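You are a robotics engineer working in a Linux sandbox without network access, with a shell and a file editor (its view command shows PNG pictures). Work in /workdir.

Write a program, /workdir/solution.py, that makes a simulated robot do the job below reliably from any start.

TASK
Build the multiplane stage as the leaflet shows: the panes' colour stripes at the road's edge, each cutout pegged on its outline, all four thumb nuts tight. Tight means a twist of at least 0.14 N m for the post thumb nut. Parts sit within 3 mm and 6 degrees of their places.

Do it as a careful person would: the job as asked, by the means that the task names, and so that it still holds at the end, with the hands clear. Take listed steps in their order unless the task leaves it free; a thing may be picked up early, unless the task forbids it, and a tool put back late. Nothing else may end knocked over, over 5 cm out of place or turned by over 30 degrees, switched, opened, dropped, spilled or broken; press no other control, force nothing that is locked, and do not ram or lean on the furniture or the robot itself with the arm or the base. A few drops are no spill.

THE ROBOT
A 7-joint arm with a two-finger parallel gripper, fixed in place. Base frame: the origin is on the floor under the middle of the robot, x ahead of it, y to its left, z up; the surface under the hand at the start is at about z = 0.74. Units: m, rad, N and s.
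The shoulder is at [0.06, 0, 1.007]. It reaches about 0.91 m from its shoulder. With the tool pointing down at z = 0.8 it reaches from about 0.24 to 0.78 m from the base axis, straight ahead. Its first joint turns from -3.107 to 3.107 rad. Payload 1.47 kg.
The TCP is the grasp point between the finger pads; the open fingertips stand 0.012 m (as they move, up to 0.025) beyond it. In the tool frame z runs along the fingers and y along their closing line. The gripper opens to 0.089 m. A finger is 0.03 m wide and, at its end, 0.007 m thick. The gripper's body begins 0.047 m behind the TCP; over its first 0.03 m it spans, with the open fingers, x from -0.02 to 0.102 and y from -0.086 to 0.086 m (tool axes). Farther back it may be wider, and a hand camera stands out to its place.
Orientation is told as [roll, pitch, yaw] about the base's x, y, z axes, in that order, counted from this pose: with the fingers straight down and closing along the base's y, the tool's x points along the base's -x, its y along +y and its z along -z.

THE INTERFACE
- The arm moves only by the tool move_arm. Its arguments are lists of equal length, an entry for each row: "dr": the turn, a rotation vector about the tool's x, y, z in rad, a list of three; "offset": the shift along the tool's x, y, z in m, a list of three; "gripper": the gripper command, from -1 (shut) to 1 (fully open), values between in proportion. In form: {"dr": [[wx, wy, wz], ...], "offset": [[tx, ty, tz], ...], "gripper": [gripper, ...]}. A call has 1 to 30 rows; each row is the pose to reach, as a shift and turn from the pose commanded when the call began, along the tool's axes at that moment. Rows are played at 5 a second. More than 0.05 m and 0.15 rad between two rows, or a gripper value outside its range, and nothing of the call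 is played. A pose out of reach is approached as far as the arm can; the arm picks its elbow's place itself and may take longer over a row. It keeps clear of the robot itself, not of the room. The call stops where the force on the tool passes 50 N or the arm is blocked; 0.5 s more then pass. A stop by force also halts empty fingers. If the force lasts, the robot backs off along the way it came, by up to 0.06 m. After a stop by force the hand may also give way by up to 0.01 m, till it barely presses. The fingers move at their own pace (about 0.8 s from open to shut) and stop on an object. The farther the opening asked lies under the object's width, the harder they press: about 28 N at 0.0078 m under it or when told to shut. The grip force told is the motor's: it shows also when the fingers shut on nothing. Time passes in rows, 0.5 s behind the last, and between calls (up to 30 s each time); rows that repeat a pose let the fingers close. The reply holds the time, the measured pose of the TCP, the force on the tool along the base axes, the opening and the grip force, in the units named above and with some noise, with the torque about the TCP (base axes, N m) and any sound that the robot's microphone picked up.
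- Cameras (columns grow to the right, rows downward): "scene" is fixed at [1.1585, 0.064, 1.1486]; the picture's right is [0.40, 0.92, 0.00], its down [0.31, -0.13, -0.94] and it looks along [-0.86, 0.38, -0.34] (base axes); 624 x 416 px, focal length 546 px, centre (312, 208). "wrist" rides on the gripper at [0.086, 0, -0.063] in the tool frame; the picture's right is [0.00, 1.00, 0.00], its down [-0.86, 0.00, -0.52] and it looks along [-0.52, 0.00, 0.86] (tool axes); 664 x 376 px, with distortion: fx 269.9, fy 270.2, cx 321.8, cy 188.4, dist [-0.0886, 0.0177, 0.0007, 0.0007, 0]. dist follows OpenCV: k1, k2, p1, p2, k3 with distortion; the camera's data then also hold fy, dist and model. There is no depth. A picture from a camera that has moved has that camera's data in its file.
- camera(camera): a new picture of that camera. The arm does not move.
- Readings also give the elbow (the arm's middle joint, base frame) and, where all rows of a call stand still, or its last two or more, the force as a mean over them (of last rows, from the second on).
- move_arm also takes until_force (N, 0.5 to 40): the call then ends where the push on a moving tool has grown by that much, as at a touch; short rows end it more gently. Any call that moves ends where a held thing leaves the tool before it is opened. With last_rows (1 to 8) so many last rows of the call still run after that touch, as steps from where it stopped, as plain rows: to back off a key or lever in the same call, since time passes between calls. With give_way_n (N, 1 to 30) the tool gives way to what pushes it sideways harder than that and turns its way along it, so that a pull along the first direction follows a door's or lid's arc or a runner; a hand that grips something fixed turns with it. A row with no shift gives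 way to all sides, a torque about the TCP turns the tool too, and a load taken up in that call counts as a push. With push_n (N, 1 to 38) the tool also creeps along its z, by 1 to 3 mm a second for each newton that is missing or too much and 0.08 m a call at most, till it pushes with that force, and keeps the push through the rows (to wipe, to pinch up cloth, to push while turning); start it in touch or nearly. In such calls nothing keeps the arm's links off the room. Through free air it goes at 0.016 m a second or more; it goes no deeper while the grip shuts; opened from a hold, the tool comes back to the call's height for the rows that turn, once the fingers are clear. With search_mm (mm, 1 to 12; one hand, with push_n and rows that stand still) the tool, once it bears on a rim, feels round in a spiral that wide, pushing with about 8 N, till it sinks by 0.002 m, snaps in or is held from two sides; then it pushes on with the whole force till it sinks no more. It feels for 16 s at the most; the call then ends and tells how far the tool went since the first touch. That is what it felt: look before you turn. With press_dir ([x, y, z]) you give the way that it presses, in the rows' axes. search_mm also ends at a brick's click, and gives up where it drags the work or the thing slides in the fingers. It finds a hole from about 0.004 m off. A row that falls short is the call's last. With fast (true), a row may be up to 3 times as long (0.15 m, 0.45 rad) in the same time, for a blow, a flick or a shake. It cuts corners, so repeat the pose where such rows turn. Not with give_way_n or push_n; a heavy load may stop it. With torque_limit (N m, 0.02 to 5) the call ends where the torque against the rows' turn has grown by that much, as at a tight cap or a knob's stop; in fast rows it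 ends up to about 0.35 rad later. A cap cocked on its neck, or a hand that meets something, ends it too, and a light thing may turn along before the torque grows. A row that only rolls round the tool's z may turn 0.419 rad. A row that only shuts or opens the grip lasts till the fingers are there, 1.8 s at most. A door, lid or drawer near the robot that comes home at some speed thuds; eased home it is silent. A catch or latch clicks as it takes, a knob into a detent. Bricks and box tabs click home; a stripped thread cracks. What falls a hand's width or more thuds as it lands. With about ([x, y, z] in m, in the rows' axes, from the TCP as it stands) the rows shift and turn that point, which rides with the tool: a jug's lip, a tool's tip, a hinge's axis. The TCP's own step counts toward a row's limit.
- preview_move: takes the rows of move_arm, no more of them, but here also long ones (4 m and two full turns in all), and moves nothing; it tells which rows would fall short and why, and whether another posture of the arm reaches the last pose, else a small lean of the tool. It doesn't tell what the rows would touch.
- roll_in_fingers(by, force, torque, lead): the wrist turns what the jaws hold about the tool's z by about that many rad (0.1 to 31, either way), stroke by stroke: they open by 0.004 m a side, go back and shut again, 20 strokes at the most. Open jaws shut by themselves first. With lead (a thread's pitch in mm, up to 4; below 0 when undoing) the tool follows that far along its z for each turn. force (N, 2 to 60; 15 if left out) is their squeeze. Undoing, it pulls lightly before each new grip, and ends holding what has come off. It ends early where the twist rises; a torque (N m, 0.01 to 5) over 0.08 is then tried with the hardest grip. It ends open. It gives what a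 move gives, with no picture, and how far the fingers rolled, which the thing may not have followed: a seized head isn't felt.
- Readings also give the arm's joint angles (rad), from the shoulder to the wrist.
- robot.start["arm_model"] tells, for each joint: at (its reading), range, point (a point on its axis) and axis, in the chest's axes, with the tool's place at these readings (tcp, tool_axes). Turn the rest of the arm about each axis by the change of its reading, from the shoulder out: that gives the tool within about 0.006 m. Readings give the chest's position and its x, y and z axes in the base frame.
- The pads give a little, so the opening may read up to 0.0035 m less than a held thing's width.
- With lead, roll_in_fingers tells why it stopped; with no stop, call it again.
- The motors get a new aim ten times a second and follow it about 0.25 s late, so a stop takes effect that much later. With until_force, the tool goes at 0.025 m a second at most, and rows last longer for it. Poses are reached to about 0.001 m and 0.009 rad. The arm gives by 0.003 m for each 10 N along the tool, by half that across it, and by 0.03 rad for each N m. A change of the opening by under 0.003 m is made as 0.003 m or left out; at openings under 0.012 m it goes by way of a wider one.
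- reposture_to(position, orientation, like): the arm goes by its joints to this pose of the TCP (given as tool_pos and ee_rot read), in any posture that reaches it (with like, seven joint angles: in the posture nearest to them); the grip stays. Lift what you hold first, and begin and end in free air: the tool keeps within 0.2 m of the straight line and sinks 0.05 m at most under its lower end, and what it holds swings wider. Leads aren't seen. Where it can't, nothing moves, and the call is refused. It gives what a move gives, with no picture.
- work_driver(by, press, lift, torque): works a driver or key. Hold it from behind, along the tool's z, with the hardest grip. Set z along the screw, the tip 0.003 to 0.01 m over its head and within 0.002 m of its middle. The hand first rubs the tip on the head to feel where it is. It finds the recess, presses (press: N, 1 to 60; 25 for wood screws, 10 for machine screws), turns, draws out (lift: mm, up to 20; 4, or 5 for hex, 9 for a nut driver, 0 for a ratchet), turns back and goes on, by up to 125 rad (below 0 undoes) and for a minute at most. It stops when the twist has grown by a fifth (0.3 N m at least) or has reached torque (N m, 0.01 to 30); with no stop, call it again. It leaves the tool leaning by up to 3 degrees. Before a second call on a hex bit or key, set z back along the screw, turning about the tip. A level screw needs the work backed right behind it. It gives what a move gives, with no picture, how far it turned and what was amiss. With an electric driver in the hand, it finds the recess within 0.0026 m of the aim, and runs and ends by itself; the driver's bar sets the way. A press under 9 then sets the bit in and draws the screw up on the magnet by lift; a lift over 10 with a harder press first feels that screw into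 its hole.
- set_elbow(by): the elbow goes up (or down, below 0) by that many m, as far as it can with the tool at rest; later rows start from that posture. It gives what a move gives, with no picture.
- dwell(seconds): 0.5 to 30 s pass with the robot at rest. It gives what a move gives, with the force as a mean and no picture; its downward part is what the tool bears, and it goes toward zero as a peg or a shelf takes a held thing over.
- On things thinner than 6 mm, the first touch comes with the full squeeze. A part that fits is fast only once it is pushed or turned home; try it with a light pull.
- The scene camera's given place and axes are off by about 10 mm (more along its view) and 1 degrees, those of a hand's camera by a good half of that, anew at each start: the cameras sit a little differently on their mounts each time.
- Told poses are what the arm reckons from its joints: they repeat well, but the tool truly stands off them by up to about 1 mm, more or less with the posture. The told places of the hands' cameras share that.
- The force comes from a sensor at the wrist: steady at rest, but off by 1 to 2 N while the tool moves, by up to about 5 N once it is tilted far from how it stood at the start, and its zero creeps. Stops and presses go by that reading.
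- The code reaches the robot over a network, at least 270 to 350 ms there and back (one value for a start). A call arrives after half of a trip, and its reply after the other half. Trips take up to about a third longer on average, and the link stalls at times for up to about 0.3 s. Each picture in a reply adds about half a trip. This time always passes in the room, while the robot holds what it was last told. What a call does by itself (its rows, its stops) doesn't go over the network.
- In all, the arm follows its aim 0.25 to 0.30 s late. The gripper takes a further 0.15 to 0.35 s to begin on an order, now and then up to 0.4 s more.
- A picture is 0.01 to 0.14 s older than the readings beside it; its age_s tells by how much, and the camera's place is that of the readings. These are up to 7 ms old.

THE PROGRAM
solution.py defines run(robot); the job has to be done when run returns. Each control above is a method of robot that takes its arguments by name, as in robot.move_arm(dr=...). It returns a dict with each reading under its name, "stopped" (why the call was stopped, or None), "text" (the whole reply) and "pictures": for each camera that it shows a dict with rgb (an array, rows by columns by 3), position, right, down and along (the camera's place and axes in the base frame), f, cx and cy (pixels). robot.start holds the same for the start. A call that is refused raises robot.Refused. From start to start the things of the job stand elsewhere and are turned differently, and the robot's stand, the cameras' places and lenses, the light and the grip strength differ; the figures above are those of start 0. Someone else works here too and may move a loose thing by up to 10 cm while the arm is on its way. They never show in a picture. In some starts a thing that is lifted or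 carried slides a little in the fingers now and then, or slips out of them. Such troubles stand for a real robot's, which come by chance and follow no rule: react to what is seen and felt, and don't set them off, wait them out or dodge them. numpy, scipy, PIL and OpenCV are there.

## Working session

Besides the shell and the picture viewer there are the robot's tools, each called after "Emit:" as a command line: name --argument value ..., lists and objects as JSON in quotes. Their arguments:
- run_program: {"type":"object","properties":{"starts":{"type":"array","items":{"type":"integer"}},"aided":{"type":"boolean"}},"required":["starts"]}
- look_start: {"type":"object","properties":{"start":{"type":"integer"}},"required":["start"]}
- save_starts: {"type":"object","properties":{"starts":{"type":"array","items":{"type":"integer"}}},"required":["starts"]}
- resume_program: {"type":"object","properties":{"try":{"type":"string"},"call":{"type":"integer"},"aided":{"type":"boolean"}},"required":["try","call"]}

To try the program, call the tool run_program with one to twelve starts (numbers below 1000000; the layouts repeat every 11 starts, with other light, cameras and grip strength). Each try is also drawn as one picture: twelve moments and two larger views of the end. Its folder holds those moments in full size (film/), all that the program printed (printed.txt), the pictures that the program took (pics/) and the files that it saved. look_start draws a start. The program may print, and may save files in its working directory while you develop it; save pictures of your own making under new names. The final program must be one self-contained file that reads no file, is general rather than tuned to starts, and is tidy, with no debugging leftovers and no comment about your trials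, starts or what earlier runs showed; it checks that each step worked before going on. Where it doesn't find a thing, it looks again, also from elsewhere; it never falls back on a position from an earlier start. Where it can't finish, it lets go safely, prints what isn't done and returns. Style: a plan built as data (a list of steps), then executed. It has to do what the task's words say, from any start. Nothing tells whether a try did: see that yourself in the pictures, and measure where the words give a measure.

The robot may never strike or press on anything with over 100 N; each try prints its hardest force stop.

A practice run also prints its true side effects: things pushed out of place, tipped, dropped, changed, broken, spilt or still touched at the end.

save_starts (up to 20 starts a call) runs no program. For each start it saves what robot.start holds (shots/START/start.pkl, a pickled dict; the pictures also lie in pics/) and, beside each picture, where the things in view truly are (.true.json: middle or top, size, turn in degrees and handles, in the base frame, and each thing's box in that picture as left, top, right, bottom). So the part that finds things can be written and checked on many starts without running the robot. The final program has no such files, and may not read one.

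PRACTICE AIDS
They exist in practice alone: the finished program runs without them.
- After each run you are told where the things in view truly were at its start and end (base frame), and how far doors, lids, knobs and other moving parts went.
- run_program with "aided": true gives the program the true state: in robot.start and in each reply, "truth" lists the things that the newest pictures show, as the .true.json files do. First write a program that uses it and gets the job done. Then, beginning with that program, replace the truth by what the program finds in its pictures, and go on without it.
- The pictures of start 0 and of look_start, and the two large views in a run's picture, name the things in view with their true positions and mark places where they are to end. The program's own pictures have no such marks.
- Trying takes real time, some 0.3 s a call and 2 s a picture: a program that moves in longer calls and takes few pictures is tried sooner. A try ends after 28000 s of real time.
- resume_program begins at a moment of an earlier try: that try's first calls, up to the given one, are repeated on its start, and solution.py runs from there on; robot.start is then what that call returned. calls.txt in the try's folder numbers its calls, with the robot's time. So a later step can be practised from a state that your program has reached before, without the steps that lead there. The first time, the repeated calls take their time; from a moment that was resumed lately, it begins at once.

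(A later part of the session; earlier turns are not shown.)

```bash
cd /workdir; cat src/10_core* src/20_shapes*
```

```text
import copy
import itertools
from collections import Counter, deque, namedtuple
from contextlib import suppress
from functools import cache, cached_property

import cv2
import numpy as np
from scipy import ndimage
from scipy.spatial import ConvexHull, cKDTree
from scipy.spatial.transform import Rotation

MM = 0.001
DEG = np.pi / 180
UP = np.array([0.0, 0.0, 1.0])


# ---------------------------------------------------------------- poses (4 x 4)

def pose(xyz=(0, 0, 0), turn=(0, 0, 0)):
    """A pose from a place and a rotation vector or matrix."""
    T = np.eye(4)
    turn = np.asarray(turn, float)
    T[:3, :3] = turn if turn.ndim == 2 else cv2.Rodrigues(turn)[0]
    T[:3, 3] = xyz
    return T


def flat(x, y, z, yaw=0.0):
    return pose((x, y, z), (0, 0, yaw))


def inv(T):
    return pose(-T[:3, :3].T @ T[:3, 3], T[:3, :3].T)


def apply(T, points):
    return np.asarray(points) @ T[:3, :3].T + T[:3, 3]


def rotvec(R):
    return Rotation.from_matrix(R[:3, :3]).as_rotvec()


def nudged(T, shift=(0, 0, 0), turn=(0, 0, 0)):
    """T shifted, and turned about its own origin, along the outer axes."""
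    return pose(T[:3, 3] + shift, pose(turn=turn)[:3, :3] @ T[:3, :3])


def raised(T, by):
    return nudged(T, (0, 0, by))


def difference(A, B):
    """The shift and turn that nudge B onto A."""
    return np.r_[A[:3, 3] - B[:3, 3], rotvec(A[:3, :3] @ B[:3, :3].T)]


def wrap(angle):
    return (angle + np.pi) % (2 * np.pi) - np.pi


def yaw_of(T):
    return np.arctan2(T[1, 0] - T[0, 1], T[0, 0] + T[1, 1])


def tilt_of(T):
    return np.arccos(np.clip(T[2, 2], -1, 1))


def unit(v):
    v = np.asarray(v, float)
    return v / np.maximum(np.linalg.norm(v, axis=-1, keepdims=True), 1e-12)


# ---------------------------------------------------------------- pictures

class View:
    """A picture with its camera. `eye` is the camera's true pose in its told pose."""

    def __init__(self, picture, eye=None):
        self.image = np.asarray(picture["rgb"], np.float32)
        axes = np.array([picture["right"], picture["down"], picture["along"]], float).T
        self.told = pose(picture["position"], Rotation.from_matrix(axes).as_matrix())
        self.eye = np.eye(4) if eye is None else eye
        self.focal = np.array([picture["f"], picture.get("fy", picture["f"])], float)
        self.centre = np.array([picture["cx"], picture["cy"]], float) - 0.5
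        self.lens = np.array(picture.get("dist", np.zeros(5)), float)
        self.clear_to = np.full(self.image.shape[:2], np.inf, np.float32)

    @property
    def pose(self):
        return self.told @ self.eye

    @property
    def place(self):
        return self.pose[:3, 3]

    def project(self, points):
        """Pixels of points in the base frame; far off the picture for those behind it."""
        q = apply(inv(self.pose), points)
        depth = np.maximum(q[..., 2], 1e-4)
        x, y = np.clip(q[..., 0] / depth, -3, 3), np.clip(q[..., 1] / depth, -3, 3)
        k1, k2, p1, p2, k3 = self.lens
        r2 = x * x + y * y
        scale = 1 + r2 * (k1 + r2 * (k2 + r2 * k3))
        bent = np.stack([x * scale + 2 * p1 * x * y + p2 * (r2 + 2 * x * x),
                         y * scale + p1 * (r2 + 2 * y * y) + 2 * p2 * x * y], -1)
        return np.where((r2 < 4)[..., None], bent * self.focal + self.centre, -999.0)

    def rays(self, pixels):
        pixels = np.asarray(pixels, float)
        K = np.array([[self.focal[0], 0, self.centre[0]], [0, self.focal[1], self.centre[1]], [0, 0, 1]])
        xy = cv2.undistortPointsIter(pixels.reshape(-1, 1, 2), K, self.lens, None, None, (3, 20, 1e-6))
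        rays = np.c_[xy.reshape(-1, 2), np.ones(len(xy))] @ self.pose[:3, :3].T
        return unit(rays).reshape(pixels.shape[:-1] + (3,))

    def on_level(self, pixels, z):
        rays = self.rays(pixels)
        return self.place + rays * ((z - self.place[2]) / np.minimum(rays[..., 2], -1e-3))[..., None]

    @cached_property
    def ray_grid(self):
        rows, columns = self.clear_to.shape
        return self.rays(np.stack(np.meshgrid(np.arange(0.5, columns, 2), np.arange(0.5, rows, 2)), -1))

    def hidden_by(self, T, boxes):
        """A copy that doesn't see behind the boxes, which are given by their low and high corners in T."""
        inverse = 1 / (self.ray_grid @ T[:3, :3] + 1e-9).astype(np.float32).transpose(2, 0, 1)
        nearest = np.full(inverse.shape[1:], np.inf, np.float32)
        for corners in (boxes - apply(inv(T), self.place)).astype(np.float32):
            a, b = corners[:, :, None, None] * inverse
            enter, leave = np.minimum(a, b).max(0), np.maximum(a, b).min(0)
            nearest = np.where((enter < leave) & (enter > 0), np.minimum(nearest, enter), nearest)
        view = copy.copy(self)
        view.clear_to = np.minimum(self.clear_to, cv2.resize(nearest, self.clear_to.shape[::-1], interpolation=cv2.INTER_NEAREST))
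        return view

    def shows(self, points, pixels=None, margin=3):
        pixels = self.project(points) if pixels is None else pixels
        rows, columns = self.clear_to.shape
        u, v = np.rint(pixels[..., 0]).astype(int), np.rint(pixels[..., 1]).astype(int)
        inside = (u >= margin) & (u < columns - margin) & (v >= margin) & (v < rows - margin)
        distance = np.linalg.norm(points - self.place, axis=-1)
        return inside & (distance < self.clear_to[np.clip(v, 0, rows - 1), np.clip(u, 0, columns - 1)] + 2 * MM)

    def sample(self, pixels, image=None, how=cv2.INTER_LINEAR):
        pixels = pixels.astype(np.float32)
        return cv2.remap(self.image if image is None else image, pixels[..., 0], pixels[..., 1],
                         how, borderMode=cv2.BORDER_REPLICATE)


# ---------------------------------------------------------------- edge models and their fit

STEP, CONTOUR, BRIGHT_LINE, DARK_INSIDE, BRIGHT_INSIDE = range(5)


def circle(x, y, radius, start=0.0, end=360.0, count=32):
    angles = np.linspace(start, end, count, endpoint=end - start < 360) * DEG
    return np.c_[x + radius * np.cos(angles), y + radius * np.sin(angles)]


def rectangle(x, y, length, width):
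    return np.array([(-1, -1), (1, -1), (1, 1), (-1, 1)]) * (length / 2, width / 2) + (x, y)


def walk(corners, spacing, closed=True):
    """Evenly spaced points along a polygon, and its direction at each."""
    corners = np.asarray(corners, float)
    corners = np.vstack([corners, corners[:1]]) if closed else corners
    sides = np.diff(corners, axis=0)
    ends = np.r_[0, np.cumsum(np.linalg.norm(sides, axis=1))]
    count = max(2, round(ends[-1] / spacing))
    s = (np.arange(count) + 0.5) * ends[-1] / count
    index = np.searchsorted(ends, s) - 1
    along = unit(sides)[index]
    return corners[index] + along * (s - ends[index])[:, None], along


class Edges:
    """Points on a thing's edges. Polygons are given anticlockwise, in mm."""

    def __init__(self):
        self.point, self.along = np.zeros((0, 3)), np.zeros((0, 3))
        self.faces, self.kind, self.weight = np.zeros((0, 2, 3)), np.zeros(0, int), np.zeros(0)

    def add(self, point, along, face_a, face_b, kind, weight):
        count = len(point)
        faces = np.stack([np.broadcast_to(f, (count, 3)) for f in (face_a, face_b)], 1)
        self.point = np.vstack([self.point, point * MM])
        self.along = np.vstack([self.along, np.broadcast_to(along, (count, 3))])
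        self.faces = np.vstack([self.faces, faces])
        self.kind = np.r_[self.kind, np.full(count, kind)]
        self.weight = np.r_[self.weight, np.full(count, weight)]
        return self

    def marking(self, corners, z, kind=STEP, closed=True, spacing=2.0, weight=1.0, face=UP):
        """Something printed on, or cut into, a level face."""
        xy, along = walk(corners, spacing, closed)
        return self.add(np.c_[xy, np.full(len(xy), z)], np.c_[along, np.zeros(len(xy))], face, face, kind, weight)

    def uprights(self, xy, heights, face_a, face_b, kind, weight):
        """The corners of a prism or, as CONTOUR, the lines along which a round one may stand out."""
        for z in heights:
            self.add(np.c_[xy, np.full(len(xy), z)], UP, face_a, face_b, kind, weight)
        return self

    def prism(self, corners, foot, top, spacing=2.0, foot_weight=0.3):
        xy, along = walk(corners, spacing)
        along = np.c_[along, np.zeros(len(xy))]
        outward = np.cross(along, UP)
        self.add(np.c_[xy, np.full(len(xy), top)], along, UP, outward, STEP, 1.0)
        return self.add(np.c_[xy, np.full(len(xy), foot)], along, -UP, outward, STEP, foot_weight)

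    def seen(self, T, view):
        """Which points a view shows, their pixels, and the picture's direction across the edge."""
        points = apply(T, self.point)
        sight = unit(apply(inv(T), view.place) - self.point)
        pixels = view.project(points)
        facing = np.einsum("nij,nj->ni", self.faces, sight).max(1)
        facing = np.where(self.kind == CONTOUR, np.abs(facing) < 0.2, facing > 0.25)
        index = np.flatnonzero(facing & (np.abs((self.along * sight).sum(1)) < 0.87) & view.shows(points, pixels))
        ahead = view.project(points[index] + 0.3 * MM * self.along[index] @ T[:3, :3].T)
        along = unit(ahead - pixels[index])
        return index, pixels[index], np.c_[-along[:, 1], along[:, 0]]


def feel_edges(view, pixels, outward, kind, reach):
    """For each point, the shift in pixels to its likeliest edge, and that edge's contrast."""
    steps = np.arange(-2 * reach - 5, 2 * reach + 6) * 0.5
    along = outward[:, ::-1] * (1, -1)
    line = pixels[:, None] + steps[None, :, None] * outward[:, None]
    profile = sum(view.sample(line + side * along[:, None], how=cv2.INTER_CUBIC) for side in (-1, 0, 1)) / 3
    profile = ndimage.gaussian_filter1d(profile, 0.8, axis=1)
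    slope = profile[:, 4:-2] - profile[:, 2:-4]
    ridge = profile[:, 3:-3] - np.maximum(profile[:, 6:], profile[:, :-6])
    bump = profile[:, 3:-3] - (profile[:, 6:] + profile[:, :-6]) / 2
    kind = kind[:, None]
    response = np.select(
        [kind == BRIGHT_LINE, kind == DARK_INSIDE, kind == BRIGHT_INSIDE],
        [bump.mean(2) * (ridge.mean(2) > -0.3 * bump.mean(2)), slope.mean(2), -slope.mean(2)],
        np.sqrt((slope ** 2).mean(2)))
    response = np.maximum(response, 0)
    steps = steps[4:-4]
    left, middle, right = response[:, :-2], response[:, 1:-1], response[:, 2:]
    merit = np.sqrt(middle) * (middle >= left) * (middle > right) * np.exp(-0.7 * (steps / reach) ** 2)
    rows, best = np.arange(len(merit)), merit.argmax(1)
    a, b, c = left[rows, best], middle[rows, best], right[rows, best]
    shift = steps[best] + 0.25 * np.clip((a - c) / np.minimum(a - 2 * b + c, -1e-6), -1, 1)
    return shift, b * (merit[rows, best] > 0)


class Fit:
    """A fitted pose: `score` is the share of the edges in view that lie on edges of the pictures."""

    def __init__(self, T, score, count, spread):
        self.T, self.score, self.count, self.spread = T, score, count, spread


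def fit_edges(edges, T, views, sigma, reaches=(6, 4, 3, 2, 2), prior=None, axes=np.eye(3), eye_sigma=None):
    """Moves the pose T till the edges lie on those of the views. `sigma` tells how far, along and
    about the axes, it may well be from the prior. Each of several views may be a little off its
    told place. With eye_sigma the camera's mount is fitted too."""
    prior, count = T if prior is None else prior, len(views)
    slack = np.zeros((count, 3))
    stiffness = np.diag(1 / np.r_[sigma, eye_sigma or [1e-6] * 6, [0.5 * MM if count > 1 else 1e-6] * (3 * count)] ** 2)
    stiffness[:6, :6] = np.kron(np.eye(2), axes) @ stiffness[:6, :6] @ np.kron(np.eye(2), axes.T)
    for reach in reaches:
        rows, shifts, trusts, weights = [], [], [], []
        for k, view in enumerate(views):
            seeming = nudged(T, slack[k])
            index, pixels, outward = edges.seen(seeming, view)
            if len(index) < 3:
                continue
            shift, contrast = feel_edges(view, pixels, outward, edges.kind[index], reach)
            points = apply(seeming, edges.point[index])
            push = ((view.project(points[:, None] + 1e-5 * np.eye(3)) - pixels[:, None]) @ outward[..., None])[..., 0] / 1e-5
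            row = np.zeros((len(index), len(stiffness)))
            row[:, :3] = row[:, 12 + 3 * k:15 + 3 * k] = push
            row[:, 3:6] = np.cross(points - seeming[:3, 3], push)
            if eye_sigma:
                row[:, 6:12] = -np.c_[push, np.cross(points - view.place, push)] @ np.kron(np.eye(2), view.pose[:3, :3])
            rows.append(row)
            shifts.append(shift)
            trusts.append(contrast ** 2 / (contrast ** 2 + 5.0 ** 2))
            weights.append(edges.weight[index])
        if not rows:
            return Fit(T, 0.0, 0, np.asarray(sigma, float))
        J, shift, trust, weight = (np.concatenate(a) for a in (rows, shifts, trusts, weights))
        offset = np.r_[difference(T, prior), difference(views[0].eye, np.eye(4)) * bool(eye_sigma), slack.ravel()]
        step = np.zeros(len(offset))
        for width in np.array([1.0, 0.6, 0.4, 0.3]) * reach:
            w = weight * trust / (1 + ((shift - J @ step) / width) ** 2) ** 2 / reach ** 2
            information = J.T @ (J * w[:, None]) + stiffness
            step = np.linalg.solve(information, J.T @ (w * shift) - stiffness @ offset)
        T, slack = nudged(T, step[:3], step[3:6]), slack + step[12:].reshape(-1, 3)
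        if eye_sigma:
            views[0].eye[:] = views[0].eye @ pose(step[6:9], step[9:12])
    agreement = trust * np.exp(-0.5 * ((shift - J @ step) / 0.6) ** 2)
    return Fit(T, weight @ agreement / weight.sum(), weight.sum(), np.sqrt(np.diag(np.linalg.inv(information)))[:6])


# ---------------------------------------------------------------- the kit (mm)
# A part's frame lies in the middle of its upper face; the stage's y points from the road to the sky.

TABLE_Z = 0.740
MAT_THICKNESS, PLATE_THICKNESS, PANE_THICKNESS = 9.0, 10.0, 3.0
MAT_Z = TABLE_Z + MAT_THICKNESS * MM
POST_X, POST_Y, POST_HEIGHT = 74.0, 48.0, 88.0
CUTOUT_THICKNESS, PEG_LENGTH = 8.0, 6.0
GRIP_X, GRIP_WIDTH, GRIP_LENGTH, GRIP_HEIGHT = 97.0, 12.0, 34.0, 13.0
NUT_RADIUS, NUT_HEIGHT, BOSS_RADIUS = 10.15, 13.0, 6.4


def inside(corners, spacing, margin=0.0):
    """A grid of points within a polygon, at least `margin` from its rim."""
    corners = np.asarray(corners, np.float32)
    axes = [np.arange(-(size // spacing) / 2, (size // spacing) / 2 + 0.1) * spacing + middle for size, middle
            in zip(np.ptp(corners, axis=0) - 2 * margin, (corners.min(0) + corners.max(0)) / 2)]
    return np.array([(x, y) for x in axes[0] for y in axes[1]
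                     if cv2.pointPolygonTest(corners, (float(x), float(y)), True) >= margin - 1e-3])


def scattered(corners, count):
    """So many points, spread over a polygon and clear of its rim."""
    area = cv2.contourArea(np.asarray(corners, np.float32))
    points = inside(corners, np.sqrt(area / count) / 3, margin=min(2.5, np.ptp(corners, axis=0).min() / 2.2))
    chosen = [points[0]]
    while len(chosen) < count:
        chosen.append(points[np.linalg.norm(points[:, None] - chosen, axis=2).min(1).argmax()])
    return np.array(chosen)


def at_height(xy, z):
    return np.c_[xy, np.full(len(xy), z)] * MM


def shell(corners, foot, top, spacing=4.0):
    """Points over the surface of a prism."""
    rim = walk(corners, spacing)[0]
    levels = np.linspace(foot, top, int((top - foot) // (2 * spacing)) + 2)
    return np.vstack([at_height(inside(corners, spacing), z) for z in ([top, foot] if top - foot > 5 else [top])]
                     + [at_height(rim, z) for z in levels])


def patch(colour, corners, z, count, face=UP):
    """Spots of a colour on a level face, as (colour, point, normal)."""
    return [(colour, point, face) for point in at_height(scattered(corners, count), z)]


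def coat(colour, corners, foot, top, spacing):
    """Spots of a colour on the sides and the underside of a prism."""
    xy, along = walk(corners, spacing)
    outward = np.cross(np.c_[along, np.zeros(len(xy))], UP)
    return list(zip(itertools.repeat(colour), at_height(xy, (foot + top) / 2), outward)) + patch(colour, corners, foot, 14, -UP)


def slanted(tilts, azimuths=range(0, 360, 30)):
    """The directions of a part that point down when it is tilted so far towards these of its sides."""
    return [np.array([np.sin(t * DEG) * np.cos(a * DEG), np.sin(t * DEG) * np.sin(a * DEG), -np.cos(t * DEG)])
            for t in tilts for a in azimuths]


def priced(cost, downs):
    return [(cost, down) for down in downs]


def turned_over(thickness):
    return pose((0, 0, -thickness * MM), (0, np.pi, 0))


# A mark stands out from the points beside it, or else from all round it, for eyes within a cone about its normal.
Mark = namedtuple("Mark", "point normal cone beside", defaults=[None])
Handle = namedtuple("Handle", "point axis width cost")


class Grasp:
    """Fingers closing along `angle` on a width, about a point, with the tips `depth` under the top."""

    def __init__(self, x, y, z, angle, width, depth, cost=0.0):
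        self.point, self.angle = np.array([x, y, z]) * MM, angle * DEG
        self.width, self.depth, self.cost = width * MM, depth * MM, cost

    def handle(self, z):
        return Handle(self.point + z * MM * UP, np.array([np.cos(self.angle), np.sin(self.angle), 0]), self.width, self.cost / 3)


class Shape:
    """A kind of part: its edges, its body, its coloured spots, and its grasps from above. `folds`
    tells at how many yaws it looks the same, and `boxes` hold what can't be seen through.

    For a part that has fallen: it may lie with any of `downs` pointing down, of which `face_up`
    leave its face on top. Its `marks` tell a pose from its look-alike `twins`. Held by one of its
    `handles`, it can be turned and let go with one of the `rests` down, each at a cost."""

    def __init__(self, name, kind, height, edges, body, spots, grasps, folds=1):
        self.name, self.kind, self.height = name, kind, height * MM
        self.edges, self.body, self.grasps, self.folds = edges, body, grasps, folds
        self.spot_colours, self.spots, self.spot_normals = map(np.array, zip(*spots))
        self.radius = np.linalg.norm(body[:, :2], axis=1).max()
        self.hides_pegs = kind == "cutout" and folds > 1
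        self.bounds = self.boxes = np.array([[body.min(0), body.max(0)]])
        self.hull = body[ConvexHull(body).vertices]
        self.face_up = self.downs = [-UP]
        self.marks, self.twins, self.handles, self.rests = [], [], [], []

    def middle(self, T):
        return apply(T, self.bounds[0].mean(0))

    def holds_within(self, points, depth):
        """Which of the points, in the shape's frame, lie so deep inside its outline."""
        sides = ConvexHull(self.hull[:, :2]).equations
        return (np.abs(points[:, 2] + self.height / 2) < self.height / 2 - depth) & ((points[:, :2] @ sides[:, :2].T + sides[:, 2]).max(1) < -depth)

    def upper_spots(self, T):
        """The places and colours of the spots that look up at this pose."""
        upper = self.spot_normals @ T[2, :3] > 0.5
        return apply(T, self.spots[upper]), self.spot_colours[upper]

    def lying(self, down):
        """The pose in which the shape rests on the plane z = 0 with this of its directions down."""
        T = pose(turn=unit(np.cross(down, -UP) + (0, 1e-9, 0)) * np.arccos(np.clip(-down[2], -1, 1)))
        return raised(T, -apply(T, self.hull)[:, 2].min())


def base_shape():
    x = np.linspace(-63, 63, 43)
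    edges = Edges().marking(np.c_[x, -13.85 + 4.1 * np.sin((x + 15.1) * 2 * np.pi / 101.4)], 0, closed=False)
    edges.marking([(-63, -25.4), (63, -25.4)], 0, closed=False, spacing=3)
    edges.marking([(65.1, -23), (65.1, 58.2), (-65.1, 58.2), (-65.1, -23)], 0, closed=False, spacing=3)
    for middle in np.arange(-2, 3) * 26.1 - 0.55:
        edges.marking([(middle - 6, -47.3), (middle + 6, -47.3)], 0, BRIGHT_LINE, closed=False)
        for side in (-1, 1):
            end = middle + side * 7.3
            edges.marking([(end, -47.3 - side * 0.3), (end, -47.3 + side * 0.3)], 0, BRIGHT_INSIDE, closed=False)
    plate = rectangle(0, 0, 169.6, 119.6)
    edges.marking(plate, 0, spacing=4, weight=0.4)
    posts = [shell(circle(sx * POST_X, sy * POST_Y, 3, count=8), 0, POST_HEIGHT, 3) for sx in (-1, 1) for sy in (-1, 1)]
    spots = (patch("sky", rectangle(0, 28, 124, 54), 0, 16) + patch("hill", rectangle(0, -21, 124, 6), 0, 6)
             + patch("road", rectangle(0, -36, 124, 14), 0, 6) + patch("mat", rectangle(0, -74, 170, 12), 0, 6))
    return Shape("base", "base", PLATE_THICKNESS, edges, np.vstack(posts + [shell(plate, -PLATE_THICKNESS, 0)]), spots, [])


def riser_shape(name, colour, height):
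    bar, holes = rectangle(0, 0, 18, 118), [(0, -POST_Y), (0, POST_Y)]
    edges, signs = Edges().prism(bar, -height, 0, spacing=3), np.c_[np.sign(bar), np.zeros(4)]
    edges.uprights(bar, np.arange(-height + 1.5, 0, 3), signs * (1, 0, 0), signs * (0, 1, 0), STEP, 0.5)
    spots = patch(colour, rectangle(0, 0, 16, 84), 0, 14) + coat(colour, bar, -height, 0, 6)
    for hole in holes:
        edges.marking(circle(*hole, 3.8), 0, DARK_INSIDE, spacing=1.2)
        edges.marking(circle(*hole, 3.8)[::-1], -height, DARK_INSIDE, spacing=1.2, face=-UP)
        spots += patch("hole", circle(*hole, 3), 0, 2)
    grasps = [Grasp(0, y, 0, 0, 18, 13, abs(y) / 15) for y in (0, -12, 12, -24, 24, -36, 36, -48, 48)]
    shape = Shape(name, "riser", height, edges, shell(bar, -height, 0), spots, grasps, folds=2)
    shape.downs = [-UP] + slanted([90], [0, 90]) + slanted([25], [0, 90]) + slanted([65], [0])
    shape.marks = [Mark(point, face, 0.45) for z, face in ((-0.5, UP), (0.5 - height, -UP)) for point in at_height(holes, z)]
    middle = flat(0, 0, -height / 2 * MM)
    shape.twins = [middle @ pose(turn=(0, turn * DEG, 0)) @ inv(middle) for turn in (90, -90)]
    shape.handles = [Handle(np.array([0, y, -height / 2]) * MM, axis, width * MM, 0.0) for y in (0, -20, 20, -36, 36, -48, 48)
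                     for axis, width in ((np.array([1.0, 0, 0]), 18), (UP, height))]
    shape.rests = priced(0, [UP, -UP]) + priced(5, slanted([90], [90, 270]))
    return shape


def cutout_shape(name, colour, outline, pegs, grasps, sides, face=None, prints=(), folds=1):
    """`sides` are the directions of the sides on which it can stand, `face` is the part of its outline that has its colour."""
    outline, pegs, height = np.asarray(outline, float), np.asarray(pegs, float), CUTOUT_THICKNESS + PEG_LENGTH
    edges = Edges().prism(outline, -CUTOUT_THICKNESS, 0, spacing=1.5, foot_weight=0.7)
    for corners, closed in prints:
        edges.marking(corners, 0, closed=closed, spacing=1.5)
    body = np.vstack([shell(outline, -CUTOUT_THICKNESS, 0, 3), at_height(pegs, -height), at_height(pegs, 3 - height)])
    spots = patch(colour, outline if face is None else face, 0, 20) + coat(colour, outline, -CUTOUT_THICKNESS, 0, 3)
    shape = Shape(name, "cutout", height, edges, body, spots,
                  [Grasp(x, y, 0, angle, width, 6, cost) for x, y, angle, width, cost in grasps], folds)
    shape.outline, shape.pegs = outline, pegs
    tipped = [slanted([np.arctan2(PEG_LENGTH, (side * (outline[:, 1] - pegs[0, 1])).max()) / DEG], [90 * side])[0] for side in (-1, 1)]
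    shape.face_up = [-UP] + tipped
    shape.downs = shape.face_up + [UP] + slanted([90], sides) + slanted([50, 130], [0] if folds > 1 else range(0, 360, 90))
    shape.marks = ([Mark(point, -UP, 0.0) for point in at_height(pegs, PEG_LENGTH / 2 - height)]
                   + [Mark(np.r_[np.mean(corners, axis=0), 0] * MM, UP, 0.6) for corners, closed in prints if closed])
    shape.twins = [turned_over(CUTOUT_THICKNESS)]
    shape.handles = [grasp.handle(-5.3) for grasp in shape.grasps]
    if shape.hides_pegs:
        shape.twins = [T @ flat(0, 0, 0, yaw * DEG) for T in shape.twins + [np.eye(4)] for yaw in range(0, 180, 15)]
        sides = range(0, 360, 15)
    else:
        rim, along = walk(outline, 12)
        shape.handles += [Handle(point, UP, CUTOUT_THICKNESS * MM, 1.0)
                          for point in at_height(rim + 4 * along[:, ::-1] * (-1, 1), -CUTOUT_THICKNESS / 2)]
    shape.rests = (priced(0, tipped) + priced(0.3, [-UP]) + priced(0.5, slanted([20])) + priced(1.2, slanted([40]))
                   + priced(2, slanted([55])) + priced(3, slanted([65]))
                   + sum((priced(cost, slanted([tilt], sides)) for cost, tilt in ((5, 78), (6, 90), (6.6, 98))), []))
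    return shape


def pane_shape(name, colour, outlines):
    edges, body, spots = Edges(), [shell(rectangle(0, 0, 208, 120), -PANE_THICKNESS, 0)], []
    for side in (-1, 1):
        grip = rectangle(side * GRIP_X, 0, GRIP_WIDTH, GRIP_LENGTH)
        edges.prism(grip, 0, GRIP_HEIGHT, spacing=2.5, foot_weight=0.5)
        body.append(shell(grip, 0, GRIP_HEIGHT))
        spots += patch(colour, grip, GRIP_HEIGHT, 8)
    stripe = rectangle(0, -56, 52, 3.6)
    edges.marking(stripe, 0, spacing=2.5)
    for shape, place in outlines:
        edges.marking(shape.outline + place, 0, BRIGHT_LINE, spacing=2.5)
    grasps = [Grasp(side * GRIP_X, 0, GRIP_HEIGHT, 0, GRIP_WIDTH, 11.5) for side in (-1, 1)]
    shape = Shape(name, "pane", PANE_THICKNESS, edges, np.vstack(body), spots + patch(colour, stripe, 0, 5), grasps)
    shape.boxes = np.array([[grip.min(0), grip.max(0)] for grip in body[1:]])
    return shape


def nut_shape():
    """A knurled wheel with a boss under it."""
    rim, boss, outward = circle(0, 0, NUT_RADIUS), circle(0, 0, BOSS_RADIUS, count=18), np.c_[circle(0, 0, 1, count=18), np.zeros(18)]
    edges = Edges().prism(circle(0, 0, 9.9), -10.4, -0.2, spacing=2, foot_weight=0.4)
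    edges.marking(circle(0, 0, 3.1), 0, DARK_INSIDE, spacing=0.8)
    edges.marking(circle(0, 0, 3.1)[::-1], -NUT_HEIGHT, DARK_INSIDE, spacing=0.8, face=-UP)
    edges.uprights(9.9 * outward[:, :2], (-2, -5, -8), outward, outward, CONTOUR, 0.8)
    edges.add(np.c_[boss, np.full(18, -NUT_HEIGHT)], np.cross(UP, outward), *[unit(outward - 0.7 * UP)] * 2, STEP, 0.8)
    spots = patch("brass", rim, 0, 12) + patch("hole", circle(0, 0, 2), 0, 2) + coat("brass", rim, -10, 0, 2)
    grasps = [Grasp(0, 0, 0, angle, 2 * NUT_RADIUS, 7) for angle in range(0, 180, 15)]
    body = np.vstack([shell(rim, -10, 0, 3), shell(boss, -NUT_HEIGHT, -10, 3)])
    shape = Shape("thumb nut", "nut", NUT_HEIGHT, edges, body, spots, grasps, folds=0)
    shape.downs = [-UP] + slanted([90], [90])
    shape.marks = [Mark((BOSS_RADIUS * out - 11.5 * UP) * MM, unit(out - UP), 0.9, np.array([2.2 * out + 1.5 * UP, -1.8 * out - 1.5 * UP]) * MM)
                   for out in outward]
    shape.twins = [turned_over(10), turned_over(NUT_HEIGHT)]
    shape.handles = [grasp.handle(-5) for grasp in grasps]
    shape.rests = priced(0, [-UP]) + sum((priced(cost, slanted([tilt], range(0, 360, 15)))
                                          for cost, tilt in ((1, 12), (2.5, 24), (6, 90), (6.2, 98), (6.8, 106))), [])
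    return shape


def kit():
    disc, crown = circle(0, 0, 16), circle(0, 7, 17)
    tree = np.vstack([circle(0, 7, 17, -76.4, 256.4), [(-4, -24), (4, -24)]])
    cloud = np.vstack([circle(14, -3.5, 10, -90, 105, 14), circle(0, 0.9, 12.6, 34, 146, 10),
                       circle(-14, -3.5, 10, 75, 270, 14)])
    house = [(-18, -23), (18, -23), (18, 5.7), (0, 23), (-18, 5.7)]
    house_prints = [(rectangle(side * 10.1, -2.3, 7.5, 7.7), True) for side in (-1, 1)] + [
        ([(3.8, -22), (3.8, -9.6), (-3.8, -9.6), (-3.8, -22)], False), ([(-16, 5.7), (16, 5.7)], False)]
    ramp = [(-23, -14), (23, -14), (23, 14), (13.1, 14), (-23, -8.9)]
    cat = [(-16.6, -24), (15.4, -24), (17.5, 4.5), (1.5, 24), (-17.5, 24)]
    shapes = [
        base_shape(), nut_shape(),
        riser_shape("tall riser", "wood", 30), riser_shape("medium riser", "brown", 24),
        riser_shape("low riser", "black", 18),
        cutout_shape("sun", "yellow", disc, [(-8, 0), (8, 0)], [(0, 0, angle, 32, 0) for angle in range(0, 180, 15)], [90], folds=2),
        cutout_shape("cloud", "white", cloud, [(-11, -3.5), (11, -3.5)], [(0, 0, 90, 27, 0), (0, -3.5, 0, 48, 1)], [-90, 62, 118]),
        cutout_shape("tree", "green", tree, [(-9, 7), (9, 7)],
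                     [(0, 7, angle, 34, abs(angle) / 40) for angle in (0, -15, 15, -28, 28)] + [(0, 0, 90, 48, 1)],
                     [-26, -90, -154, 90], crown, [(circle(0, 7, 17, 259, 281, 3), False)]),
        cutout_shape("house", "red", house, [(-10, -6.5), (10, -6.5)], [(0, -6.5, 0, 36, 0), (0, 0, 90, 46, 1)],
                     [-90, 0, 46, 134, 180], rectangle(0, -8.6, 36, 28.7), house_prints),
        cutout_shape("ramp", "orange", ramp, [(-11.7, -7), (11.7, -7)], [(15, 0, 90, 28, 0), (0, -11, 0, 46, 0.5)], [-90, 0, 122]),
        cutout_shape("cat", "cream", cat, [(-9.5, -10.5), (9, -10.5)], [(-3, 0, 90, 48, 0), (0.2, -3, 1, 34.6, 0.3)], [-90, -4, 39, 90, 181])]
    shapes = {shape.name: shape for shape in shapes}
    for colour, outlines in OUTLINES.items():
        name = f"{colour} pane"
        shapes[name] = pane_shape(name, colour, [(shapes[cutout], place) for cutout, place in outlines.items()])
    return shapes


OUTLINES = {"blue": {"sun": (36.0, 32.4), "cloud": (-29.7, 31.0)},
            "green": {"tree": (40.0, -0.4), "house": (-38.0, 3.7)},
            "purple": {"ramp": (31.0, -35.2), "cat": (-15.3, -18.2)}}
SHAPES = kit()
```

```bash
cd /workdir; cat src/22_plan* src/25_search* src/27_judge*
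```

```text
# ---------------------------------------------------------------- the plan (mm)
# Each step names a part and the place of its upper face on the stage, in the leaflet's order.

Step = namedtuple("Step", "part x y z")
PLAN = [
    Step("tall riser", POST_X, 0, 30),
    Step("tall riser", -POST_X, 0, 30),
    Step("blue pane", 0, 0, 33),
    Step("sun", *OUTLINES["blue"]["sun"], 41),
    Step("cloud", *OUTLINES["blue"]["cloud"], 41),
    Step("medium riser", POST_X, 0, 57),
    Step("medium riser", -POST_X, 0, 57),
    Step("green pane", 0, 0, 60),
    Step("tree", *OUTLINES["green"]["tree"], 68),
    Step("house", *OUTLINES["green"]["house"], 68),
    Step("low riser", POST_X, 0, 78),
    Step("low riser", -POST_X, 0, 78),
    Step("purple pane", 0, 0, 81),
    Step("ramp", *OUTLINES["purple"]["ramp"], 89),
    Step("cat", *OUTLINES["purple"]["cat"], 89),
    Step("thumb nut", -POST_X, -POST_Y, 94),
    Step("thumb nut", POST_X, POST_Y, 94),
    Step("thumb nut", -POST_X, POST_Y, 94),
    Step("thumb nut", POST_X, -POST_Y, 94),
]


def seat_of(step):
    return flat(step.x * MM, step.y * MM, step.z * MM)


def entry_of(step):
    """How far over its seat a part meets the posts or the pane."""
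    shape = SHAPES[step.part]
    return PEG_LENGTH * MM if shape.kind == "cutout" else (POST_HEIGHT - step.z) * MM + shape.height


# ---------------------------------------------------------------- searching pictures

PALETTE = {
    "sky": [(185, 218, 238), (215, 235, 248)], "hill": [(179, 201, 154)], "road": [(156, 155, 156)],
    "mat": [(97, 127, 110)], "hole": [(20, 14, 6), (48, 42, 34)],
    "wood": [(223, 186, 139), (248, 212, 152)], "brown": [(144, 107, 84)], "black": [(62, 61, 61), (98, 96, 96)],
    "yellow": [(245, 215, 62), (200, 170, 38), (240, 232, 128)],
    "white": [(241, 241, 236)], "green": [(92, 154, 96), (56, 118, 52)], "red": [(195, 69, 64), (160, 42, 40)],
    "orange": [(237, 145, 71), (205, 112, 36)], "cream": [(236, 226, 204)], "blue": [(62, 108, 178), (100, 135, 180)],
    "purple": [(132, 90, 171)], "brass": [(125, 100, 38), (198, 160, 68), (240, 222, 125), (245, 243, 210)]}
CELL, LEVEL, DIRECTIONS = 3 * MM, 6 * MM, 8


def likeness(rgb, colour):
    """How well pixels match a colour, from 0 to 1; hue counts for more than brightness."""
    logs = np.log(np.maximum(rgb, 0) + 20)
    best = 0
    for sample in np.log(np.array(PALETTE[colour], np.float32) + 20):
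        offset = logs - sample
        brightness = offset.mean(-1)
        hue = ((offset - brightness[..., None]) ** 2).sum(-1) / (0.075 + 0.13 * np.linalg.norm(sample - sample.mean())) ** 2
        best = np.maximum(best, np.exp(-0.5 * (hue + (brightness / 0.27) ** 2)))
    return best


class Chart:
    """A level rectangle about a frame, each place as the most upright view shows it. Its layers
    tell where there is each colour, each direction of edge, and a dark pit."""

    def __init__(self, views, frame, size):
        x, y = ((np.arange(round(side / CELL)) + 0.5) * CELL - side / 2 for side in size)
        self.points = apply(frame, np.stack(np.broadcast_arrays(x[None], y[:, None], 0.0), -1))
        picture, upright = np.zeros((3 * len(y), 3 * len(x), 3), np.float32), np.zeros((len(y), len(x)))
        for view in views:
            pixels = view.project(self.points)
            sight = view.place - self.points
            merit = view.shows(self.points, pixels, margin=6) * sight[..., 2] ** 2 / (sight ** 2).sum(-1) ** 1.25
            better = np.kron(merit > upright, np.ones((3, 3), bool))
            picture[better] = view.sample(cv2.resize(pixels, None, fx=3, fy=3))[better]
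            upright = np.maximum(upright, merit)
        picture = cv2.GaussianBlur(picture, (0, 0), 0.6)
        self.colours, self.shown = picture[1::3, 1::3].copy(), upright > 0
        roots = np.sqrt(np.maximum(picture, 0))
        dx, dy = (cv2.Sobel(roots, cv2.CV_32F, *order) / 8 for order in ((1, 0), (0, 1)))
        cosine, sine, power = (dx * dx - dy * dy).mean(2), 2 * (dx * dy).mean(2), (dx * dx + dy * dy).mean(2)
        grey, ring = roots.mean(2), cv2.circle(np.zeros((13, 13), np.uint8), (6, 6), 6, 1)
        depth = cv2.dilate(np.maximum(cv2.erode(grey, ring) - grey, 0), np.ones((5, 5)))[1::3, 1::3]
        self.layers = {"pit": (255 * self.shown * depth / (depth + 1)).astype(np.uint16)}
        for k in range(DIRECTIONS):
            angle = 2 * np.pi * k / DIRECTIONS
            across = np.maximum(-(cosine * np.cos(angle) + sine * np.sin(angle)) / (power + 1e-9), 0)
            response = (across ** 2 * power / (power + 0.22 ** 2)).astype(np.float32)
            self.layers[k] = (255 * self.shown * cv2.dilate(response, np.ones((4, 4)))[1::3, 1::3]).astype(np.uint16)

    def layer(self, key):
        if key not in self.layers:
            self.layers[key] = (255 * self.shown * likeness(self.colours, key)).astype(np.uint16)
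        return self.layers[key]


class Search:
    """Looks for shapes in some views, within a rectangle about a frame."""

    def __init__(self, views, frame, size):
        self.views, self.frame, self.size, self.charts = views, frame, size, {}

    def chart(self, z):
        level = round(z / LEVEL)
        if level not in self.charts:
            self.charts[level] = Chart(self.views, flat(*self.frame[:2, 3], level * LEVEL, yaw_of(self.frame)), self.size)
        return self.charts[level]

    def mean(self, points, keys, z, yaw, border):
        """For each place of a template, the mean of the layers under its points."""
        rows, columns = np.array(self.chart(z + points[0, 2]).shown.shape) - 2 * border
        total = np.zeros((rows, columns), np.uint16)
        cells = np.rint(apply(flat(0, 0, 0, yaw), points)[:, :2] / CELL).astype(int) + border
        for (i, j), height, key in zip(cells.tolist(), points[:, 2].tolist(), keys):
            total += self.chart(z + height).layer(key)[j:j + rows, i:i + columns]
        return total * np.float32(1 / (255 * len(points)))

    def find(self, shape, down, ground, count):
        """The likeliest places of a shape that lies on this ground with this of its directions down, as (score, pose)."""
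        lying, edges = shape.lying(down), shape.edges
        along, upward = edges.along @ lying[:3, :3].T, (edges.faces @ -down).max(1)
        upper = np.flatnonzero(np.where(edges.kind == CONTOUR, np.abs(upward) < 0.2, upward > 0.5) & (np.abs(along[:, 2]) < 0.7))
        upper = upper[::int(np.ceil(len(upper) / 70))]
        points, along = apply(lying, edges.point[upper]), along[upper]
        spots, colours = shape.upper_spots(lying)
        holes = spots[colours == "hole"]
        radius = np.linalg.norm(np.vstack([points, spots])[:, :2], axis=1).max()
        border = int(radius / CELL) + 2
        folds = shape.folds if abs(down[2]) > 0.99 else 1
        span = 2 * np.pi / folds if folds else 0
        best, best_yaw = 0, 0
        for yaw in np.linspace(0, span, int(span * radius / (1.3 * CELL)) + 1, endpoint=False):
            directions = np.rint((np.arctan2(along[:, 1], along[:, 0]) + yaw) * DIRECTIONS / np.pi).astype(int) % DIRECTIONS
            score = self.mean(points, directions.tolist(), ground, yaw, border) * self.mean(spots, colours.tolist(), ground, yaw, border)
            if len(holes):
                score *= 0.5 + self.mean(holes, ["pit"] * len(holes), ground, yaw, border)
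            best_yaw, best = np.where(score > best, yaw, best_yaw), np.maximum(score, best)
        peaks = np.argwhere((best == ndimage.maximum_filter(best, 7)) & (best > 0.04))
        peaks = sorted(map(tuple, peaks), key=lambda peak: -best[peak])[:count]
        places = self.chart(ground + points[0, 2]).points[border:, border:]
        return [(best[peak], flat(*places[peak][:2], ground, best_yaw[peak] + yaw_of(self.frame)) @ lying) for peak in peaks]


# ---------------------------------------------------------------- judging what is seen

CLEAR, DOUBTFUL, FAINT = 0.55, 0.36, 0.2
FALLEN = 0.75


def best_views(views, point, count):
    """Those of the views that show the point best."""
    views = [view for view in views if view.shows(point[None])[0]]
    return sorted(views, key=lambda view: np.linalg.norm((view.place - point) * (1, 1, 0.6)))[:count]


def colour_match(shape, T, views):
    """How well the shape's spots have their colours at this pose, from 0 to 1."""
    (points, colours), matches = shape.upper_spots(T), []
    for view in views if len(points) else []:
        pixels = view.project(points)
        rgb, shown = view.sample(pixels[None])[0], view.shows(points, pixels)
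        matches += [likeness(rgb[shown & (colours == colour)], colour) for colour in set(colours)]
    matches = np.concatenate(matches) if matches else []
    return np.mean(matches) if len(matches) > 3 else 0.0


def marks_seen(shape, T, views):
    """How plainly the views show the marks that face them at this pose, from -1 to 1; 0 where none does."""
    play, evidence = MM * np.array([(0, 0, 0), (1, 0, 0), (-1, 0, 0), (0, 1, 0), (0, -1, 0)]), []
    for view, mark in itertools.product(views, shape.marks):
        middles = apply(T, mark.point + play)
        if unit(view.place - middles[0]) @ T[:3, :3] @ mark.normal > mark.cone and view.shows(middles[:1])[0]:
            beside = circle(0, 0, 6 * MM, count=8) @ view.pose[:3, :2].T if mark.beside is None else mark.beside @ T[:3, :3].T
            logs = np.log(view.sample(view.project(middles[:, None] + np.vstack([np.zeros(3), beside]))) + 20)
            contrast = np.linalg.norm(logs[:, 1:] - logs[:, :1], axis=2).min(1).max()
            evidence.append(contrast ** 2 / (contrast ** 2 + 0.14 ** 2))
    return 2 * np.mean(evidence) - 1 if evidence else 0.0


def sighting(shape, guess, views, sigma=(6 * MM,) * 3 + (0.25,) * 3, reaches=(7, 5, 4, 3, 2, 2)):
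    """Fits a shape that lies near the guess; the fit's `merit` takes in its colours too, and a riser's holes."""
    fit = fit_edges(shape.edges, guess, views, sigma, reaches)
    in_view = min(1.0, fit.count / (0.2 * shape.edges.weight.sum()))
    fit.merit = fit.score * np.sqrt(colour_match(shape, fit.T, views)) * in_view
    if shape.kind == "riser":
        fit.merit *= 1 + 0.2 * marks_seen(shape, fit.T, views)
    return fit


def examine(shape, guess, views, tries):
    """The best fit of a shape about a guess. Till it is a clear one, it is shaken and fitted anew."""
    views, chance = best_views(views, guess[:3, 3], 3), np.random.default_rng(len(views))
    fits, turn = [sighting(shape, guess, views)], min(0.25, 6 * MM / shape.radius)
    for k in range(tries):
        fits = sorted(fits, key=lambda fit: -fit.merit)[:3]
        if fits[0].merit > CLEAR + 0.12 or fits[0].merit > CLEAR and k > tries / 4:
            break
        shaken = nudged(fits[k % len(fits)].T, chance.normal(0, 4 * MM, 3), chance.normal(0, turn, 3))
        fits.append(sighting(shape, shaken, views))
    return max(fits, key=lambda fit: fit.merit)


def overlaps(shape, T, parts):
    """Whether a shape at this pose would take up the room of any of the parts."""
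    spots = shape.upper_spots(T)[0]
    return any(np.mean(cKDTree(apply(part.T, part.shape.spots)).query(spots)[0] < 6 * MM) > 0.4
               or shape.holds_within(apply(inv(T) @ part.T, part.shape.body), 3.3 * MM).sum() > 3 for part in parts
               if len(spots) and np.linalg.norm(part.T[:3, 3] - T[:3, 3]) < shape.radius + part.shape.radius)


def likely_places(search, shape, downs, grounds, count):
    places = [place for down in downs for ground in grounds for place in search.find(shape, down, ground, count)]
    return [T for _, T in sorted(places, key=lambda place: -place[0])]


def candidates(search, shape, downs, grounds, is_free):
    """Yields fits of a shape at free poses: the clear ones as they come, then the others, the best first."""
    places, unclear = likely_places(search, shape, downs, grounds, 10), []
    for count, tries in ((50, 4), (12, 30)):
        for T in itertools.islice(filter(is_free, places), count):
            fit = examine(shape, T, search.views, tries)
            if fit.merit > CLEAR and is_free(fit.T):
                yield fit
            else:
                unclear.append(fit)
        places = [fit.T for fit in sorted(unclear, key=lambda fit: -fit.merit)]
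    for fit in sorted(unclear, key=lambda fit: -fit.merit):
        if fit.merit > FAINT and is_free(fit.T):
            yield fit


def scrutinise(search, shape, guess, grounds, is_free):
    """The best fit, in any posture, of a shape that close views show about a guess."""
    def best(fits, count):
        fits = sorted((fit for fit in fits if is_free(fit.T)), key=lambda fit: -fit.merit * (1 + 0.25 * marks_seen(shape, fit.T, views)))
        return [fit for k, fit in enumerate(fits) if k == 0 or np.abs(difference(fit.T, fits[k - 1].T) / (2 * MM, 2 * MM, 2 * MM, 0.1, 0.1, 0.1)).max() > 1][:count]

    views = search.views
    places = [guess] + list(itertools.islice(filter(is_free, likely_places(search, shape, shape.downs, grounds, 2)), 30))
    fits = best([sighting(shape, T, views) for T in places], 5)
    fits = best([examine(shape, fit.T, views, 20) for fit in fits], 2)
    fits = best(fits + [sighting(shape, fit.T @ twin, views) for fit in fits for twin in shape.twins], 1)
    return fits[0] if fits else None


def resting(shape, T):
    """A fitted pose without a tilt that is only noise. A riser is the same either way up, and
    round parts get the axis that they are tipped about as their x."""
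    if shape.kind == "riser" and T[2, 2] < 0:
        T = T @ turned_over(shape.height / MM)
    if tilt_of(T) < (0.2 if shape.kind == "nut" else 0.04):
        return flat(*T[:3, 3], yaw_of(T))
    if shape.kind == "nut" and tilt_of(T) > np.pi - 0.2:
        return pose(T[:3, 3], (np.pi, 0, 0))
    if (shape.hides_pegs or shape.kind == "nut") and 0.2 < tilt_of(T) < np.pi - 0.2:
        axis = np.cross(UP, T[:3, 2]) @ T[:3, :3]
        return T @ flat(0, 0, 0, wrap(2 * np.arctan2(axis[1], axis[0])) / 2)
    return T
```

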